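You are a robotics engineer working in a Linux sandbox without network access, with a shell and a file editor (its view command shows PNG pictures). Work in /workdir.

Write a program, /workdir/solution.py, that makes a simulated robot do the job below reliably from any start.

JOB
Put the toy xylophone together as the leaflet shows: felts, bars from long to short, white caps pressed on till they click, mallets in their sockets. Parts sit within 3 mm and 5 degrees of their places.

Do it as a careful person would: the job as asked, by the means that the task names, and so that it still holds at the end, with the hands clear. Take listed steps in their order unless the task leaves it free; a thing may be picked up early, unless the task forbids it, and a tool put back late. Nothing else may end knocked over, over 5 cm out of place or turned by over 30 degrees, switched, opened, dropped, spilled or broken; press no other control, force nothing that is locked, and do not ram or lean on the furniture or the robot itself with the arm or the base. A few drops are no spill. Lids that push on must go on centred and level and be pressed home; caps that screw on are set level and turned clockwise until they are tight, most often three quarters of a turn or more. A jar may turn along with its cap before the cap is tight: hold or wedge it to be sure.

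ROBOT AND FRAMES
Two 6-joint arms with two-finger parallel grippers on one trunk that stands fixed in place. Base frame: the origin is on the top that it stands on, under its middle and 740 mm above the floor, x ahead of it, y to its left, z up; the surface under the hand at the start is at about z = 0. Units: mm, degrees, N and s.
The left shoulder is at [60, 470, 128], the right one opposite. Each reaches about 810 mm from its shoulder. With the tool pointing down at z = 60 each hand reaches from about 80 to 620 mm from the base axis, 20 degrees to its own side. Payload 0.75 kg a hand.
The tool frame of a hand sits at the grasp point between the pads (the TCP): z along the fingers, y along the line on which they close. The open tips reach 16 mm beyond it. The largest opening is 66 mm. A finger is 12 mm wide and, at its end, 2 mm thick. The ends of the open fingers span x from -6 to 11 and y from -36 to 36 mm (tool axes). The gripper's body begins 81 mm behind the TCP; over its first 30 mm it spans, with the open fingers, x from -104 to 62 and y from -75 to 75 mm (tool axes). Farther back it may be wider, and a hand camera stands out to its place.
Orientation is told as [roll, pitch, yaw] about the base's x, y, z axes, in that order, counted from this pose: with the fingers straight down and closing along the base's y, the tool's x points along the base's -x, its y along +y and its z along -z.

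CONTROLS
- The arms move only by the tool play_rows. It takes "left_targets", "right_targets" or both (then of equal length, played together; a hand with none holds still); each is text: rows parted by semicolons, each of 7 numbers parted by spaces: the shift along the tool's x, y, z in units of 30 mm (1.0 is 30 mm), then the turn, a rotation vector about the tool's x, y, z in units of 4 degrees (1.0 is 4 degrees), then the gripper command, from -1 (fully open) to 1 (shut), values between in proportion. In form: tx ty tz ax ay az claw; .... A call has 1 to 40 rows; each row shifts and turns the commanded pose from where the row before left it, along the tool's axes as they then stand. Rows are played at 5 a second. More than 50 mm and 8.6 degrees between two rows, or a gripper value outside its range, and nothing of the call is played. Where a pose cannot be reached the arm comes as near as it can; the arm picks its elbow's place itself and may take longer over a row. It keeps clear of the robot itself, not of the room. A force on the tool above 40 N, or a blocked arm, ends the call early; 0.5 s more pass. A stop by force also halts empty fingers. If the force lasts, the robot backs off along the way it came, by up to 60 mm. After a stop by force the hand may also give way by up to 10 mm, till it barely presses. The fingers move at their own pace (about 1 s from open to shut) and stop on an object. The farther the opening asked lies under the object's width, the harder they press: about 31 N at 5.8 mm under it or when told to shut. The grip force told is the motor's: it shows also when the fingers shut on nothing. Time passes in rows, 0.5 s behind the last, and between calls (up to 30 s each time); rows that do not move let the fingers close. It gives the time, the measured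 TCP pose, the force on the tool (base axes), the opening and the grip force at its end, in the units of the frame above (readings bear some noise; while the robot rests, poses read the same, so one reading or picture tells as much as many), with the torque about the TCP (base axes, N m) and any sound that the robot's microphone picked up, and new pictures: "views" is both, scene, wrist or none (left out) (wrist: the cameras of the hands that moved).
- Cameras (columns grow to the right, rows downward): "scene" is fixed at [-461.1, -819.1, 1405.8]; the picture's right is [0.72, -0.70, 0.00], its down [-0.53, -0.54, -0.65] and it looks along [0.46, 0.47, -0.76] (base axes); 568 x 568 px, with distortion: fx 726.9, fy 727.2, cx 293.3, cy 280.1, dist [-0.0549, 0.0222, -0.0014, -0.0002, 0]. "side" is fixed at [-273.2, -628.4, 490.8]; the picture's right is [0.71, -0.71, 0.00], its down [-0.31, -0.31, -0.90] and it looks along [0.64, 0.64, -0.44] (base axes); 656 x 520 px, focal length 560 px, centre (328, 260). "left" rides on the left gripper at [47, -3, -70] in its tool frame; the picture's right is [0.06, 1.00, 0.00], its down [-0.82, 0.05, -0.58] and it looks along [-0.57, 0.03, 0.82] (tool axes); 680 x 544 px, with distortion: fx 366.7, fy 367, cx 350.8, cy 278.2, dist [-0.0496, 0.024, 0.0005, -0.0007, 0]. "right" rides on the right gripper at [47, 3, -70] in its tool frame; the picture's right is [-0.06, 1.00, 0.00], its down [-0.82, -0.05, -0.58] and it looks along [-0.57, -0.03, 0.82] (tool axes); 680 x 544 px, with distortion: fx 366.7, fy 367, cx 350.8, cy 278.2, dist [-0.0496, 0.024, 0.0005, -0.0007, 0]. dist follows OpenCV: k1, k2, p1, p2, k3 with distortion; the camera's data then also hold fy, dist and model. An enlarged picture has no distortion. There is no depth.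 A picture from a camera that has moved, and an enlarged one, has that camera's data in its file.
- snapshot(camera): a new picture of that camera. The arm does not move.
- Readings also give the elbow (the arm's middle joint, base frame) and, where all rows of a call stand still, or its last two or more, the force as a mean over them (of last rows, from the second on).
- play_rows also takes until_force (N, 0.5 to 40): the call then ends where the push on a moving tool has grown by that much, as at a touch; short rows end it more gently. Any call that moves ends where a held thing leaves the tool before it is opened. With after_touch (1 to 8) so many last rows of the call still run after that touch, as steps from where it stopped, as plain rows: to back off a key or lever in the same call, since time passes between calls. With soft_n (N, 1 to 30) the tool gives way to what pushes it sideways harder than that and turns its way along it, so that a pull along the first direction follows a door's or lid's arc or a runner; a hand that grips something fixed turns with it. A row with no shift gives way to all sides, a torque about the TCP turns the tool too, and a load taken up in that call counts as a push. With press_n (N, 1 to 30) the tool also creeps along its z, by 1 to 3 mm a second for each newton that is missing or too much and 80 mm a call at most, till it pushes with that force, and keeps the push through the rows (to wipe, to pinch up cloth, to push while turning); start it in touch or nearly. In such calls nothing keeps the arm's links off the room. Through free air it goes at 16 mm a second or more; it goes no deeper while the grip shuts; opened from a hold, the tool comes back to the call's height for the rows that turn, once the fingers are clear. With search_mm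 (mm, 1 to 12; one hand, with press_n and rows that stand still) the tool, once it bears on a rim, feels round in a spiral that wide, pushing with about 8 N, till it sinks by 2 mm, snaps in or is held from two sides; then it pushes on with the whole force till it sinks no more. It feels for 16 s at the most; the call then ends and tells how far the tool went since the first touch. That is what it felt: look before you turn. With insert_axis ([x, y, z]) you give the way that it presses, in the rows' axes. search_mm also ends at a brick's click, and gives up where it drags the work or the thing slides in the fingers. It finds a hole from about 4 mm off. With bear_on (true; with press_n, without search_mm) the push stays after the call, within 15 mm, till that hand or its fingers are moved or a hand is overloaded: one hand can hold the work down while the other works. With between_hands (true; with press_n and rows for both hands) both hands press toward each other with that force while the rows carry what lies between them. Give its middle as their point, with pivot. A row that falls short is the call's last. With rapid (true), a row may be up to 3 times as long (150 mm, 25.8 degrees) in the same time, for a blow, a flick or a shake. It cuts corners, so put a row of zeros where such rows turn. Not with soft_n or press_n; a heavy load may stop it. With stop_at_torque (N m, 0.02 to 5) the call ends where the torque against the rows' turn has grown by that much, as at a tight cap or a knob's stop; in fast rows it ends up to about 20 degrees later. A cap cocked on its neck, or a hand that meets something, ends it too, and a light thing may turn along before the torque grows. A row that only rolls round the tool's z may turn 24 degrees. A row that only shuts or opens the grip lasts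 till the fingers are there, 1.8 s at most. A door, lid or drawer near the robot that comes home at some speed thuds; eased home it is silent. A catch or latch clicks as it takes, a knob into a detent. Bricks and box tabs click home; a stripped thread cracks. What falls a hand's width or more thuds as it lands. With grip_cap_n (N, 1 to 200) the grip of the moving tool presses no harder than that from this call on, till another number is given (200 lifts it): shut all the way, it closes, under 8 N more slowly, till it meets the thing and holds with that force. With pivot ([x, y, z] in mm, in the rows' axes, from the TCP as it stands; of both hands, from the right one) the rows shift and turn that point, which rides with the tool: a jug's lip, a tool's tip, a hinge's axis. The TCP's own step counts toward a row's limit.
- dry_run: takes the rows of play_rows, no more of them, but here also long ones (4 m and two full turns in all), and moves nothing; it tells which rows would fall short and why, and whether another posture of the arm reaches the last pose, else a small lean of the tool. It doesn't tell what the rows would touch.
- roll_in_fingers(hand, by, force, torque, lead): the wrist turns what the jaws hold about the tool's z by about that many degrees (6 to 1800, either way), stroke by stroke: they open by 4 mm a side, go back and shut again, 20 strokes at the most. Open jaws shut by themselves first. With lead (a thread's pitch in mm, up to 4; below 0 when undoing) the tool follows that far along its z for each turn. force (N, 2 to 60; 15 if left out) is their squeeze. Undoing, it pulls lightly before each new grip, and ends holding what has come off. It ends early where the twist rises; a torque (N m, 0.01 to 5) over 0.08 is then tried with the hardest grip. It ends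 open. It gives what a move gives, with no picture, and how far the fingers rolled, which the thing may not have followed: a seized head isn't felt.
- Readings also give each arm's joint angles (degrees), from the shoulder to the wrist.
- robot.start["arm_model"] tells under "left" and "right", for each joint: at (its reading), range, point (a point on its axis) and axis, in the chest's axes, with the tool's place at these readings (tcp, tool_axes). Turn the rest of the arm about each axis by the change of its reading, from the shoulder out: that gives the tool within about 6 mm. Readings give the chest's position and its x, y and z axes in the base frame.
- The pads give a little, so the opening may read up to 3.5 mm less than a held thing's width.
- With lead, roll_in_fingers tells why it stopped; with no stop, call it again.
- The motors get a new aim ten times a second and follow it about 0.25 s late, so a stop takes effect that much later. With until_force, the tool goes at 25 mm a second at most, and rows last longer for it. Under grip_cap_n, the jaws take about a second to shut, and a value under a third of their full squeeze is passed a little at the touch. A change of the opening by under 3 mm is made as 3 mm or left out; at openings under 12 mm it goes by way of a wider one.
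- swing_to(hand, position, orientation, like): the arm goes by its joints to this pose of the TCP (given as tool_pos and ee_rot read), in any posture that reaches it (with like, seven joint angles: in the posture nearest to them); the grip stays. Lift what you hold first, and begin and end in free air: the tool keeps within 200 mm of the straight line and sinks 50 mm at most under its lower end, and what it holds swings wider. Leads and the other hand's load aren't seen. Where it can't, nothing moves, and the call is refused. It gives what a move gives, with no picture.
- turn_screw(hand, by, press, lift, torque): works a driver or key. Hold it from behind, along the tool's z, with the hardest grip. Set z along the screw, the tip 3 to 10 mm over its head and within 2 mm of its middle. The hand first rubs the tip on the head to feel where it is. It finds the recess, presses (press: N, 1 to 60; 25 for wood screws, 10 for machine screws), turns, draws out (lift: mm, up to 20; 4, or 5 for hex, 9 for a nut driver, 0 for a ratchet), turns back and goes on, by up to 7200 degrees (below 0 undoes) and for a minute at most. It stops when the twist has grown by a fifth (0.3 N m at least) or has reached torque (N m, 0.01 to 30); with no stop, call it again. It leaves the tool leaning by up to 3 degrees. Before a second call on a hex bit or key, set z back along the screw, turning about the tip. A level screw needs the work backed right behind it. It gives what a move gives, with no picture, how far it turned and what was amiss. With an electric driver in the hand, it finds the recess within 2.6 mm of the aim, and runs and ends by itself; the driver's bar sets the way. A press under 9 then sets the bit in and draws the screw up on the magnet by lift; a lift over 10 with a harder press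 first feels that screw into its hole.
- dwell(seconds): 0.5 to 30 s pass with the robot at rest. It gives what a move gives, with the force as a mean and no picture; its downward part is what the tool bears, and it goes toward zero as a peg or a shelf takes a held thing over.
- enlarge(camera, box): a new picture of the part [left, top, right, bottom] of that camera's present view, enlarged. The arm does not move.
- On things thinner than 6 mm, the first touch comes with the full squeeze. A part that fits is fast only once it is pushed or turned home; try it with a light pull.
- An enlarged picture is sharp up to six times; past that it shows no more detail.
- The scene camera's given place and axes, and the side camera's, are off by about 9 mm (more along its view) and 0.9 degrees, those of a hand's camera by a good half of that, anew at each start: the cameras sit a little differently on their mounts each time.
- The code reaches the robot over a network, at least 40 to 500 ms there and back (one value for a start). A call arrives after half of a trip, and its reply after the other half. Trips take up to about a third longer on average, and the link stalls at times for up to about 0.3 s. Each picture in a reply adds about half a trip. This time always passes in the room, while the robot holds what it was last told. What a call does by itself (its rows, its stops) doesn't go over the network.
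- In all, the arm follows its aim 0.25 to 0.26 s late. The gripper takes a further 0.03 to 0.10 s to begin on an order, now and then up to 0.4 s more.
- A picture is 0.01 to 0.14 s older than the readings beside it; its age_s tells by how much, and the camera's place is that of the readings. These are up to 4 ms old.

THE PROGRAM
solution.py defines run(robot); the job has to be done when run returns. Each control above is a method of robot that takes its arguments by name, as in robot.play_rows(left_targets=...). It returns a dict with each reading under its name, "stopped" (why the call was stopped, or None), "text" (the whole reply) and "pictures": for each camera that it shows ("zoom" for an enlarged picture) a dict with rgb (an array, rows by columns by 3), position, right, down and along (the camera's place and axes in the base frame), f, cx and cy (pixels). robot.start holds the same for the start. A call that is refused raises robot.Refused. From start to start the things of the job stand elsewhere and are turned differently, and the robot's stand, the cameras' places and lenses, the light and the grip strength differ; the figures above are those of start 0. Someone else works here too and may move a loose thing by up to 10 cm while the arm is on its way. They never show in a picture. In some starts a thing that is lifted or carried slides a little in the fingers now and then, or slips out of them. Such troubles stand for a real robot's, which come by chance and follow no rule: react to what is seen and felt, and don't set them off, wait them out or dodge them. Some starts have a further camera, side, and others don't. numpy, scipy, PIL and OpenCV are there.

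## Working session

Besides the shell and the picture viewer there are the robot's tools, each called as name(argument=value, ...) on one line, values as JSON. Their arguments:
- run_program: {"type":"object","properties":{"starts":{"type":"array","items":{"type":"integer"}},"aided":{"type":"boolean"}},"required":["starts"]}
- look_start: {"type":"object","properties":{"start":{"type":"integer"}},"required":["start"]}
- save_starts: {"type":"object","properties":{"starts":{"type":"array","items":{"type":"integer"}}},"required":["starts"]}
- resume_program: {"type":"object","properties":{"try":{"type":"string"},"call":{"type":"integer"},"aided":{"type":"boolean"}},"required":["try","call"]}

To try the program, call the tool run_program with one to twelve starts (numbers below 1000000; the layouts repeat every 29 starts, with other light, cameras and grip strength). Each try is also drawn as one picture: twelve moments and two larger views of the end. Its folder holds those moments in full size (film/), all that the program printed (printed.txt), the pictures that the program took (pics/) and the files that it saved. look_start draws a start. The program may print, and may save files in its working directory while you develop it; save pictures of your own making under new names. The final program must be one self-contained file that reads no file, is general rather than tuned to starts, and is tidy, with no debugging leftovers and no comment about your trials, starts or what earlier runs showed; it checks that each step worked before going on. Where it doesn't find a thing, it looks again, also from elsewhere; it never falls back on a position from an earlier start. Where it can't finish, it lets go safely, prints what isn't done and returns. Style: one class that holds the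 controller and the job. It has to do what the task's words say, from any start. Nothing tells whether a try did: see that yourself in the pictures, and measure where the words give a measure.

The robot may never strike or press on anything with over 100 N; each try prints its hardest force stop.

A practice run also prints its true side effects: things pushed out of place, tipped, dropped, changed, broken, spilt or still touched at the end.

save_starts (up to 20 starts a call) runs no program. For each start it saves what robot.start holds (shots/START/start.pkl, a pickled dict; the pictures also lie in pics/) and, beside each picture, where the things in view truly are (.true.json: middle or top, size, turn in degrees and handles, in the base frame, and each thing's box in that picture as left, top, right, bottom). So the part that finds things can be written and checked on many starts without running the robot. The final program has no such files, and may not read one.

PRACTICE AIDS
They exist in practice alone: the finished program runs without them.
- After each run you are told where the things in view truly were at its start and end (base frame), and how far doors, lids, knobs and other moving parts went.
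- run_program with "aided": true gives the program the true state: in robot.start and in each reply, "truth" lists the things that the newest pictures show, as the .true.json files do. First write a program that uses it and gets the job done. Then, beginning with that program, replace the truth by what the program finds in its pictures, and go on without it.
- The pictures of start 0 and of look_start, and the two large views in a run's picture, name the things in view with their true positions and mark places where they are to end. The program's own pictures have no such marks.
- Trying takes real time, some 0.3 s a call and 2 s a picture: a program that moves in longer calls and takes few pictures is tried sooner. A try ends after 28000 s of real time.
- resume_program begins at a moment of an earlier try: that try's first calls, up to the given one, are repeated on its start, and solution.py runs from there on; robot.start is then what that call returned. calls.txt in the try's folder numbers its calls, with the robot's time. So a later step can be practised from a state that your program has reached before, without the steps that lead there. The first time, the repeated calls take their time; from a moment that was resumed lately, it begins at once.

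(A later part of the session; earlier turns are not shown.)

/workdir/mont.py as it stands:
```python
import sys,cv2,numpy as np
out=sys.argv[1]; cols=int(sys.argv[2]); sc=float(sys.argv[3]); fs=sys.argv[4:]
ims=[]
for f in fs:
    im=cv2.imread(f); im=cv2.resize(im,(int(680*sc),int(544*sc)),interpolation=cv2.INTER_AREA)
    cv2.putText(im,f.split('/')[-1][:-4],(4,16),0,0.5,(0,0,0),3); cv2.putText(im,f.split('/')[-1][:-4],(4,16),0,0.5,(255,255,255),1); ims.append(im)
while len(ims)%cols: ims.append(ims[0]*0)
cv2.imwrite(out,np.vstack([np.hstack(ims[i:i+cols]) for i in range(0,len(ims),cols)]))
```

```bash
cd /workdir; d=$(ls -d runs/* | tail -1); echo $d; head -50 $d/printed.txt | cut -c1-300; python3 mont.py v/m.png 3 .8 $d/L45.png $d/L14.png $d/G0.png $d/G1.png $d/trunk.png $d/lf.png
```

```text
runs/008_start1
every row is in reach
left hand would fall short: row 1 (row 1: joint 5 at its end (1 is at the shoulder); short by 280.0 mm and 0.0 degrees; no clear posture reaches the last pose from here)
out [ 0.10 -0.20  0.10] [ 0.59  0.72  0.45] [ 0.32 -0.49 -0.92  0.08 -0.35  0.51] [-7.0, 17.8, -3.0] [0.1, 0.09, 0.05]
out [ 0.20 -0.40  0.20] [ 0.85  0.11  0.53] [ 0.33 -0.65 -0.51  0.07 -0.33  0.32] [-6.4, 17.9, -3.2] [-0.19, -0.04, 0.0]
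out [ 0.30 -0.60  0.30] [ 0.82  0.16  0.50] [ 0.30 -0.52 -0.76  0.08 -0.20  0.29] [-4.3, 12.0, -0.6] [0.18, 0.03, 0.04]
out [ 0.40 -0.80  0.40] [ 0.86  0.07  0.56] [ 0.24 -0.46 -0.87  0.07 -0.16  0.32] [-5.5, 14.4, -1.8] [0.16, 0.04, 0.05]
out [ 0.50 -1.00  0.50] [ 0.86  0.07  0.56] [ 0.24 -0.36 -1.07  0.07 -0.06  0.32] [-5.6, 14.0, -1.1] [0.16, 0.04, 0.05]
out [ 0.60 -1.20  0.60] [ 0.92 -0.14  0.53] [ 0.12 -0.32 -1.06  0.03  0.07  0.17] [-7.4, 18.6, -3.2] [0.01, -0.02, 0.0]
out [ 0.70 -1.40  0.70] [ 0.92 -0.14  0.53] [ 0.12 -0.22 -1.26  0.03  0.17  0.17] [-7.9, 18.7, -2.9] [-0.03, -0.04, 0.01]
out [ 0.80 -1.60  0.80] [ 0.92 -0.14  0.53] [ 0.12 -0.12 -1.46  0.03  0.27  0.17] [-6.3, 18.6, -2.8] [0.0, -0.05, 0.02]
out [ 0.90 -1.80  0.90] [ 1.26 -0.64  0.49] [ 0.08 -0.36 -1.16  0.11  0.41  0.07] [-7.5, 19.8, -3.0] [-0.24, -0.13, -0.08]
out [ 1.00 -2.00  1.00] [ 1.29 -0.72  0.54] [ 0.09 -0.29 -1.28  0.11  0.46  0.06] [-7.0, 18.5, -4.4] [-0.22, -0.14, -0.09]
out [ 1.10 -2.20  1.10] [ 1.64 -1.43  0.97] [ 0.09 -0.54 -0.77  0.09  0.13 -0.05] [-7.6, 19.4, -4.2] [-0.21, -0.13, -0.08]
out [ 1.20 -2.40  1.20] [ 1.78 -1.71  1.10] [ 0.09 -0.58 -0.69  0.09  0.10 -0.09] [-5.4, 15.7, -3.4] [-0.23, -0.14, -0.03]
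out [ 1.30 -2.60  1.30] [ 1.78 -1.65  1.05] [ 0.09 -0.48 -0.95  0.09  0.25 -0.08] [-7.6, 18.9, -2.5] [-0.14, -0.12, -0.06]
out [ 1.40 -2.80  1.40] [ 1.78 -1.63  1.03] [ 0.09 -0.38 -1.17  0.09  0.37 -0.07] [-7.7, 18.4, -3.0] [-0.15, -0.11, -0.08]
out [ 1.50 -3.00  1.50] [ 1.78 -1.63  1.03] [ 0.09 -0.28 -1.37  0.09  0.47 -0.07] [-4.5, 12.9, -0.6] [0.06, 0.0, 0.02]
out [ 1.60 -3.20  1.60] [ 1.78 -1.63  1.03] [ 0.09 -0.18 -1.57  0.09  0.57 -0.07] [-5.1, 13.2, -1.5] [0.09, -0.02, 0.01]
out [ 1.70 -3.40  1.70] [ 1.89 -1.72  1.01] [ 0.09 -0.19 -1.68  0.09  0.69  0.22] [-7.2, 18.0, -3.8] [-0.14, -0.01, -0.06]
out [ 1.80 -3.60  1.80] [ 2.11 -2.20  1.17] [ 0.12 -0.31 -1.40  0.03  0.63  0.26] [-7.2, 18.9, -3.2] [-0.28, -0.07, -0.1]
out [ 1.90 -3.80  1.90] [ 2.11 -2.22  1.19] [ 0.12 -0.21 -1.58  0.03  0.71  0.26] [-8.3, 19.8, -3.4] [-0.28, -0.06, -0.12]
out [ 2.00 -4.00  2.00] [ 2.11 -2.22  1.19] [ 0.12 -0.11 -1.78  0.03  0.81  0.26] [-8.0, 20.1, -3.4] [-0.28, -0.06, -0.14]
out [ 2.10 -4.20  2.10] [ 2.18 -2.28  1.18] [ 0.12 -0.08 -1.92  0.03  0.92  0.26] [-7.7, 19.4, -3.3] [-0.24, -0.09, -0.1]
out [ 2.20 -4.40  2.20] [ 2.15 -2.36  1.18] [ 0.10  0.05 -2.04  0.07  1.02  0.21] [-8.1, 19.4, -3.8] [-0.25, -0.07, -0.07]
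wait [ 2.20 -4.40  2.20] [ 2.15 -2.36  1.18] [ 0.10  0.05 -2.04  0.07  1.02  0.21] [-8.1, 19.5, -4.0] [-0.26, -0.08, -0.07]
wait [ 2.20 -4.40  2.20] [ 2.15 -2.36  1.18] [ 0.10  0.05 -2.04  0.07  1.02  0.21] [-7.8, 19.8, -3.8] [-0.24, -0.05, -0.11]
wait [ 2.20 -4.40  2.20] [ 2.15 -2.36  1.18] [ 0.10  0.05 -2.04  0.07  1.02  0.21] [-7.7, 20.2, -3.9] [-0.23, -0.09, -0.09]
in [ 2.10 -4.20  2.10] [ 2.15 -2.36  1.18] [ 0.10 -0.05 -1.84  0.07  0.92  0.21] [-7.0, 20.3, -3.2] [-0.25, -0.11, -0.08]
in [ 2.00 -4.00  2.00] [ 2.19 -2.43  1.25] [ 0.11 -0.19 -1.57  0.06  0.75  0.30] [-7.3, 19.9, -4.1] [-0.27, -0.08, -0.09]
in [ 1.90 -3.80  1.90] [ 2.15 -2.36  1.18] [ 0.10 -0.25 -1.44  0.07  0.72  0.21] [-4.3, 9.7, -0.6] [-0.08, 0.01, -0.04]
in [ 1.80 -3.60  1.80] [ 2.15 -2.36  1.18] [ 0.10 -0.35 -1.24  0.07  0.62  0.21] [-3.8, 9.4, -0.9] [-0.07, 0.02, -0.02]
in [ 1.70 -3.40  1.70] [ 2.15 -2.36  1.18] [ 0.10 -0.45 -1.04  0.07  0.52  0.21] [-3.8, 9.0, -1.3] [-0.06, -0.02, -0.03]
in [ 1.60 -3.20  1.60] [ 2.15 -2.36  1.18] [ 0.10 -0.55 -0.84  0.07  0.42  0.21] [0.4, -1.1, 1.5] [-0.01, 0.04, -0.03]
in [ 1.50 -3.00  1.50] [ 2.15 -2.36  1.18] [ 0.10 -0.65 -0.64  0.07  0.32  0.21] [1.3, -5.5, 3.5] [0.2, 0.13, 0.06]
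in [ 1.40 -2.80  1.40] [ 2.15 -2.36  1.18] [ 0.10 -0.75 -0.44  0.07  0.22  0.21] [0.0, -1.2, 0.3] [0.03, 0.05, 0.0]
in [ 1.30 -2.60  1.30] [ 2.19 -1.99  0.99] [ 0.12 -0.89 -0.61  0.09  0.31  0.25] [3.9, -10.9, 3.7] [0.25, 0.19, 0.07]
in [ 1.20 -2.40  1.20] [ 2.19 -1.97  0.97] [ 0.12 -0.99 -0.43  0.09  0.23  0.26] [4.4, -10.3, 3.0] [0.27, 0.13, 0.09]
in [ 1.10 -2.20  1.10] [ 2.19 -1.97  0.97] [ 0.12 -1.09 -0.23  0.09  0.13  0.26] [1.7, -3.6, 2.3] [-0.01, 0.05, 0.02]
in [ 1.00 -2.00  1.00] [ 2.19 -1.97  0.97] [ 0.12 -1.19 -0.03  0.09  0.03  0.26] [0.8, -3.9, 1.6] [0.01, 0.02, 0.0]
in [ 0.90 -1.80  0.90] [ 2.24 -1.40  0.88] [ 0.08 -1.34 -0.40  0.10  0.02  0.33] [4.0, -12.3, 2.2] [0.18, 0.09, 0.03]
in [ 0.80 -1.60  0.80] [ 2.24 -1.40  0.88] [ 0.08 -1.44 -0.20  0.10 -0.08  0.33] [2.0, -4.6, -0.3] [-0.19, -0.11, -0.06]
w+ [ 0.80 -1.60  0.88] [ 2.20 -1.32  0.90] [ 0.07 -1.40 -0.28  0.07 -0.02  0.23] [-2.7, 6.9, -3.6] [-0.26, -0.14, -0.1]
w+ [ 0.80 -1.60  0.96] [ 2.17 -1.26  0.87] [ 0.06 -1.37 -0.34  0.07  0.09  0.24] [-3.4, 8.6, -4.0] [-0.14, -0.12, -0.03]
w+ [ 0.80 -1.60  1.04] [ 2.28 -1.46  1.06] [ 0.08 -1.48 -0.14  0.04 -0.02  0.22] [-0.6, -0.7, -1.3] [-0.3, -0.09, -0.06]
w+ [ 0.80 -1.60  1.12] [ 2.25 -1.48  1.18] [ 0.05 -1.45 -0.12  0.11 -0.06  0.08] [-1.3, 2.0, -2.7] [-0.27, -0.1, -0.09]
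w+ [ 0.80 -1.60  1.20] [ 2.22 -1.42  1.15] [ 0.04 -1.42 -0.18  0.11  0.05  0.09] [5.7, -15.1, 2.5] [0.21, 0.06, 0.08]
w+ [ 0.80 -1.60  1.28] [ 2.22 -1.40  1.13] [ 0.04 -1.42 -0.20  0.11  0.15  0.09] [4.9, -13.9, 2.7] [0.2, 0.06, 0.05]
w+ [ 0.80 -1.60  1.36] [ 2.21 -1.12  1.08] [ 0.05 -1.41 -0.48  0.13  0.28  0.08] [3.1, -7.2, -0.2] [-0.1, -0.08, -0.03]
w+ [ 0.80 -1.60  1.44] [ 2.21 -1.12  1.08] [ 0.05 -1.41 -0.48  0.13  0.36  0.08] [3.3, -8.2, 0.4] [-0.12, -0.08, -0.05]
w+ [ 0.80 -1.60  1.52] [ 2.21 -1.12  1.08] [ 0.05 -1.41 -0.48  0.13  0.44  0.08] [3.7, -7.1, -0.2] [-0.14, -0.07, -0.06]
```

```bash
cd /workdir && ls && cat geo.py kin.py lib1.py
```

```text
ba0.py
ba1.pkl
ba1.py
ba2.py
c1.py
c2.pkl
c2.py
c3.pkl
c3.py
c4.py
e1.py
e2.py
e3.py
e4.py
e5.py
fm.py
g.pkl
geo.py
kin.py
lib0.py
lib1.py
mont.py
pics
runs
shots
solution.py
start0
v
import numpy as np, cv2
from scipy.spatial.transform import Rotation as Rot
from types import SimpleNamespace as Item

def rot(v): return cv2.Rodrigues(np.asarray(v,float))[0]
def pose(R=np.eye(3),p=(0,0,0)):
    T=np.eye(4); T[:3,:3]=R; T[:3,3]=p; return T
def inv(T): return pose(T[:3,:3].T,-T[:3,:3].T@T[:3,3])
def put(T,P): return P@T[:3,:3].T+T[:3,3]
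def twist(d): return pose(rot(d[:3]),d[3:])
def untwist(T): return np.r_[Rot.from_matrix(T[:3,:3]).as_rotvec(),T[:3,3]]
def flat(x,y,yaw,z=0): return pose(rot([0,0,yaw]),(x,y,z))
def unit(v): return v/np.maximum(np.linalg.norm(v,axis=-1,keepdims=True),1e-12)

def project(cam,Q):
    z=np.maximum(Q[:,2],1e-3); x=Q[:,0]/z; y=Q[:,1]/z
    if 'dist' in cam:
        k1,k2,p1,p2,_=cam['dist']; r=np.minimum(x*x+y*y,3); s=1+k1*r+k2*r*r
        x,y=x*s+2*p1*x*y+p2*(r+2*x*x),y*s+p1*(r+2*y*y)+2*p2*x*y
    return np.c_[cam['f']*x+cam['cx']-.5,cam.get('fy',cam['f'])*y+cam['cy']-.5]
def rays(cam,uv):
    K=np.array([[cam['f'],0,cam['cx']-.5],[0,cam.get('fy',cam['f']),cam['cy']-.5],[0,0,1]])
    q=cv2.undistortPoints(np.asarray(uv,float).reshape(-1,1,2),K,np.array(cam.get('dist',[0]*5),float))[:,0]
    return np.c_[q,np.ones(len(q))]
def cam_pose(c): 
    R=np.array([c['right'],c['down'],c['along']]).T; U,_,V=np.linalg.svd(R); return pose(U@V,c['position'])

def ring(c,r,z,n=16):
    a=(np.arange(n)+.5)*2*np.pi/n
    return np.c_[c[0]+r*np.cos(a),c[1]+r*np.sin(a),np.full(n,z)],np.c_[-np.sin(a),np.cos(a),np.zeros(n)]
def line(a,b,n):
    t=((np.arange(n)+.5)/n)[:,None]; a=np.array(a,float); b=np.array(b,float)
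    return a+(b-a)*t,np.tile(unit(b-a),(n,1))
def planes(poly,z0,z1):
    e=np.roll(poly,-1,0)-poly; n=unit(np.c_[e[:,1],-e[:,0]])
    return np.r_[np.c_[n,np.zeros(len(n)),(n*poly).sum(1)],[[0,0,1,z1],[0,0,-1,-z0]]]
def hidden(eye,P,solids,grow=-.15):
    out=np.zeros(len(P),bool); D=P-eye
    for S in solids:
        den=D@S[:,:3].T; t=(S[:,3]+grow-S[:,:3]@eye)/np.where(np.abs(den)<1e-9,1e-9,den)
        lo=np.where(den<0,t,0).max(1); hi=np.where(den>=0,t,1).min(1)
        out|=np.maximum(lo,0)<np.minimum(hi,1)
    return out
from geo import *
R0=np.diag([-1.,1,-1]); M=np.array([[0,0,1.],[0,1,0],[-1,0,0]])
def rpy2R(a): return Rot.from_euler('xyz',a,degrees=True).as_matrix()@R0
def Rx(a): c,s=np.cos(a),np.sin(a); return np.array([[1,0,0],[0,c,-s],[0,s,c]])
def Ry(a): c,s=np.cos(a),np.sin(a); return np.array([[c,0,s],[0,1,0],[-s,0,c]])
def Rz(a): c,s=np.cos(a),np.sin(a); return np.array([[c,-s,0],[s,c,0],[0,0,1]])
def joints(r,h):
    q=np.radians(np.delete(r[h+'_joint angles'],2)); s=1 if h=='right' else -1
    return q*[s,1,1,s,1,s]
def chain(q,h,L=199.8):
    o=np.array([60,470 if h=='left' else -470,128.]); A=Rz(q[0]); B=A@Ry(q[1]); e=o+B@[59.55,0,300]; C=B@Ry(q[2]-np.pi/2); w=e+300*C[:,0]
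    D=C@Rx(q[3]); E=D@Ry(q[4]); F=E@Rx(q[5])
    return pose(F@M,w+L*F[:,0]),np.array([o,o,e,w,w,w]),np.array([A[:,2],A[:,1],A[:,1],C[:,0],D[:,1],E[:,0]])
def fk(q,h): return chain(q,h)[0]
def ik(T,h,q0):
    q=np.array(q0,float)
    for i in range(6):
        X,o,a=chain(q,h); J=np.r_[a.T,np.cross(a,X[:3,3]-o).T]
        q+=np.linalg.solve(J,np.r_[Rot.from_matrix(T[:3,:3]@X[:3,:3].T).as_rotvec(),T[:3,3]-X[:3,3]])
    return q
def readT(r,h): return pose(rpy2R(r[h+'_ee_rot']),r[h+'_tool_pos'])
import pickle
def ika(T,h):
    w=T[:3,3]-199.8*T[:3,2]-[60,470 if h=='left' else -470,128]
    r=np.hypot(w[0],w[1]); d=np.hypot(r,w[2]); L1=305.85
    c=(L1*L1+d*d-9e4)/(2*L1*d)
    if abs(c)>1: return None
    f1=np.arctan2(w[2],r)+np.arccos(c); f2=np.arctan2(w[2]-L1*np.sin(f1),r-L1*np.cos(f1))
    a1=np.arctan2(w[1],w[0]); q2=np.pi/2-np.arctan2(59.55,300)-f1
    W=(Rz(a1)@Ry(-f2)).T@T[:3,:3]@M.T
    return np.array([a1,q2,np.pi/2-f2-q2,np.arctan2(W[1,0],-W[2,0]),np.arccos(W[0,0]),np.arctan2(W[0,1],W[0,2])])
def P(p,rpy): return pose(rpy2R(rpy),p)
class X:
    def __init__(s,robot):
        s.r=robot; s.last=robot.start; s.log=[]; s.g={'left':-1,'right':-1}; s.qc={}
        s.lag={h:np.radians([[-.2,-.9,-.45,-.3,-.2,-.2],[.2,.45,.4,.3,.2,.2]]) for h in s.g}
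        for h in s.g:
            s.last=robot.swing_to(hand=h,position=list(s.last[h+'_tool_pos']),orientation=list(s.last[h+'_ee_rot']),like=list(s.last[h+'_joint angles'])); s.qc[h]=ika(readT(robot.start,h),h) 
    def q(s,h): return ika(readT(s.last,h),h)
    def play(s,h,qs,**k):
        rows=[]; T=fk(s.qc[h],h)
        for q in qs:
            N=fk(q,h); d=untwist(inv(T)@N); T=N; rows.append(' '.join('%.6f'%v for v in np.r_[d[3:]/30,np.degrees(d[:3])/4,s.g[h]]))
        for i in range(0,len(rows),40):
            s.last=r=s.r.play_rows(**{h+'_targets':';'.join(rows[i:i+40])},**k)
            if r['stopped'] or any('out of reach' in a for a in r): print(r['text']); raise SystemExit
        s.log.append((h,s.qc[h],qs[-1],s.q(h),{k:v for k,v in r.items() if k not in('text','pictures')})); s.qc[h]=qs[-1]
    def go(s,h,T,hold=1):
        q1=ika(T,h); q0=s.qc[h]; Ts=[fk(q0+(q1-q0)*t,h) for t in np.linspace(0,1,20)]
        d=np.array([untwist(inv(a)@b) for a,b in zip(Ts,Ts[1:])]); n=int(np.ceil(19*max(np.linalg.norm(d[:,:3],axis=1).max()/.14,np.linalg.norm(d[:,3:],axis=1).max()/40)+.01))
        s.play(h,[q0+(q1-q0)*(i+1)/n for i in range(n)]+[q1]*hold)
    def grip(s,h,w): s.g[h]=1-w/33; s.play(h,[s.qc[h]]*4)
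    def snap(s,h,name,box=None):
        r=s.r.snapshot(camera=h) if box is None else s.r.enlarge(camera=h,box=box)
        p=r['pictures'][h if box is None else 'zoom']
        cv2.imwrite(name+'.png',p['rgb'][:,:,::-1])
        pickle.dump(dict(cam={k:v for k,v in p.items() if k!='rgb'},read={k:v for k,v in s.last.items() if k not in('pictures','text')},hand=h),open(name+'.pkl','wb'))
    def fine(s,h,T,n=1):
        q0=s.q(h); qt=ika(T,h); d=qt-q0; lag=s.lag[h]
        mv=abs(d)>np.radians([.03,.04,.06,.06,.06,.1])
        up=(d>0).astype(int); j=np.arange(6)
        qc=np.where(mv,qt+lag[up,j],s.qc[h])
        s.play(h,[qc-np.where(mv,d,0)*(n-1-i)/n for i in range(n)]+[qc])
        q1=s.q(h); seen=qc-q1; sg=2*up-1; moved=(q1-q0)*sg>np.radians(.07)
        new=np.where(moved,lag[up,j]+.7*(seen-lag[up,j]),seen+.0*d)
        lag[up,j]=np.where(mv,new,lag[up,j])
        e=readT(s.last,h)[:3,3]-T[:3,3]
        print('   ',np.round(e,1),np.round(np.degrees(q1-qt),2),np.round(np.degrees(seen),2))
    def done(s): pickle.dump(s.log,open('log.pkl','wb'))
```

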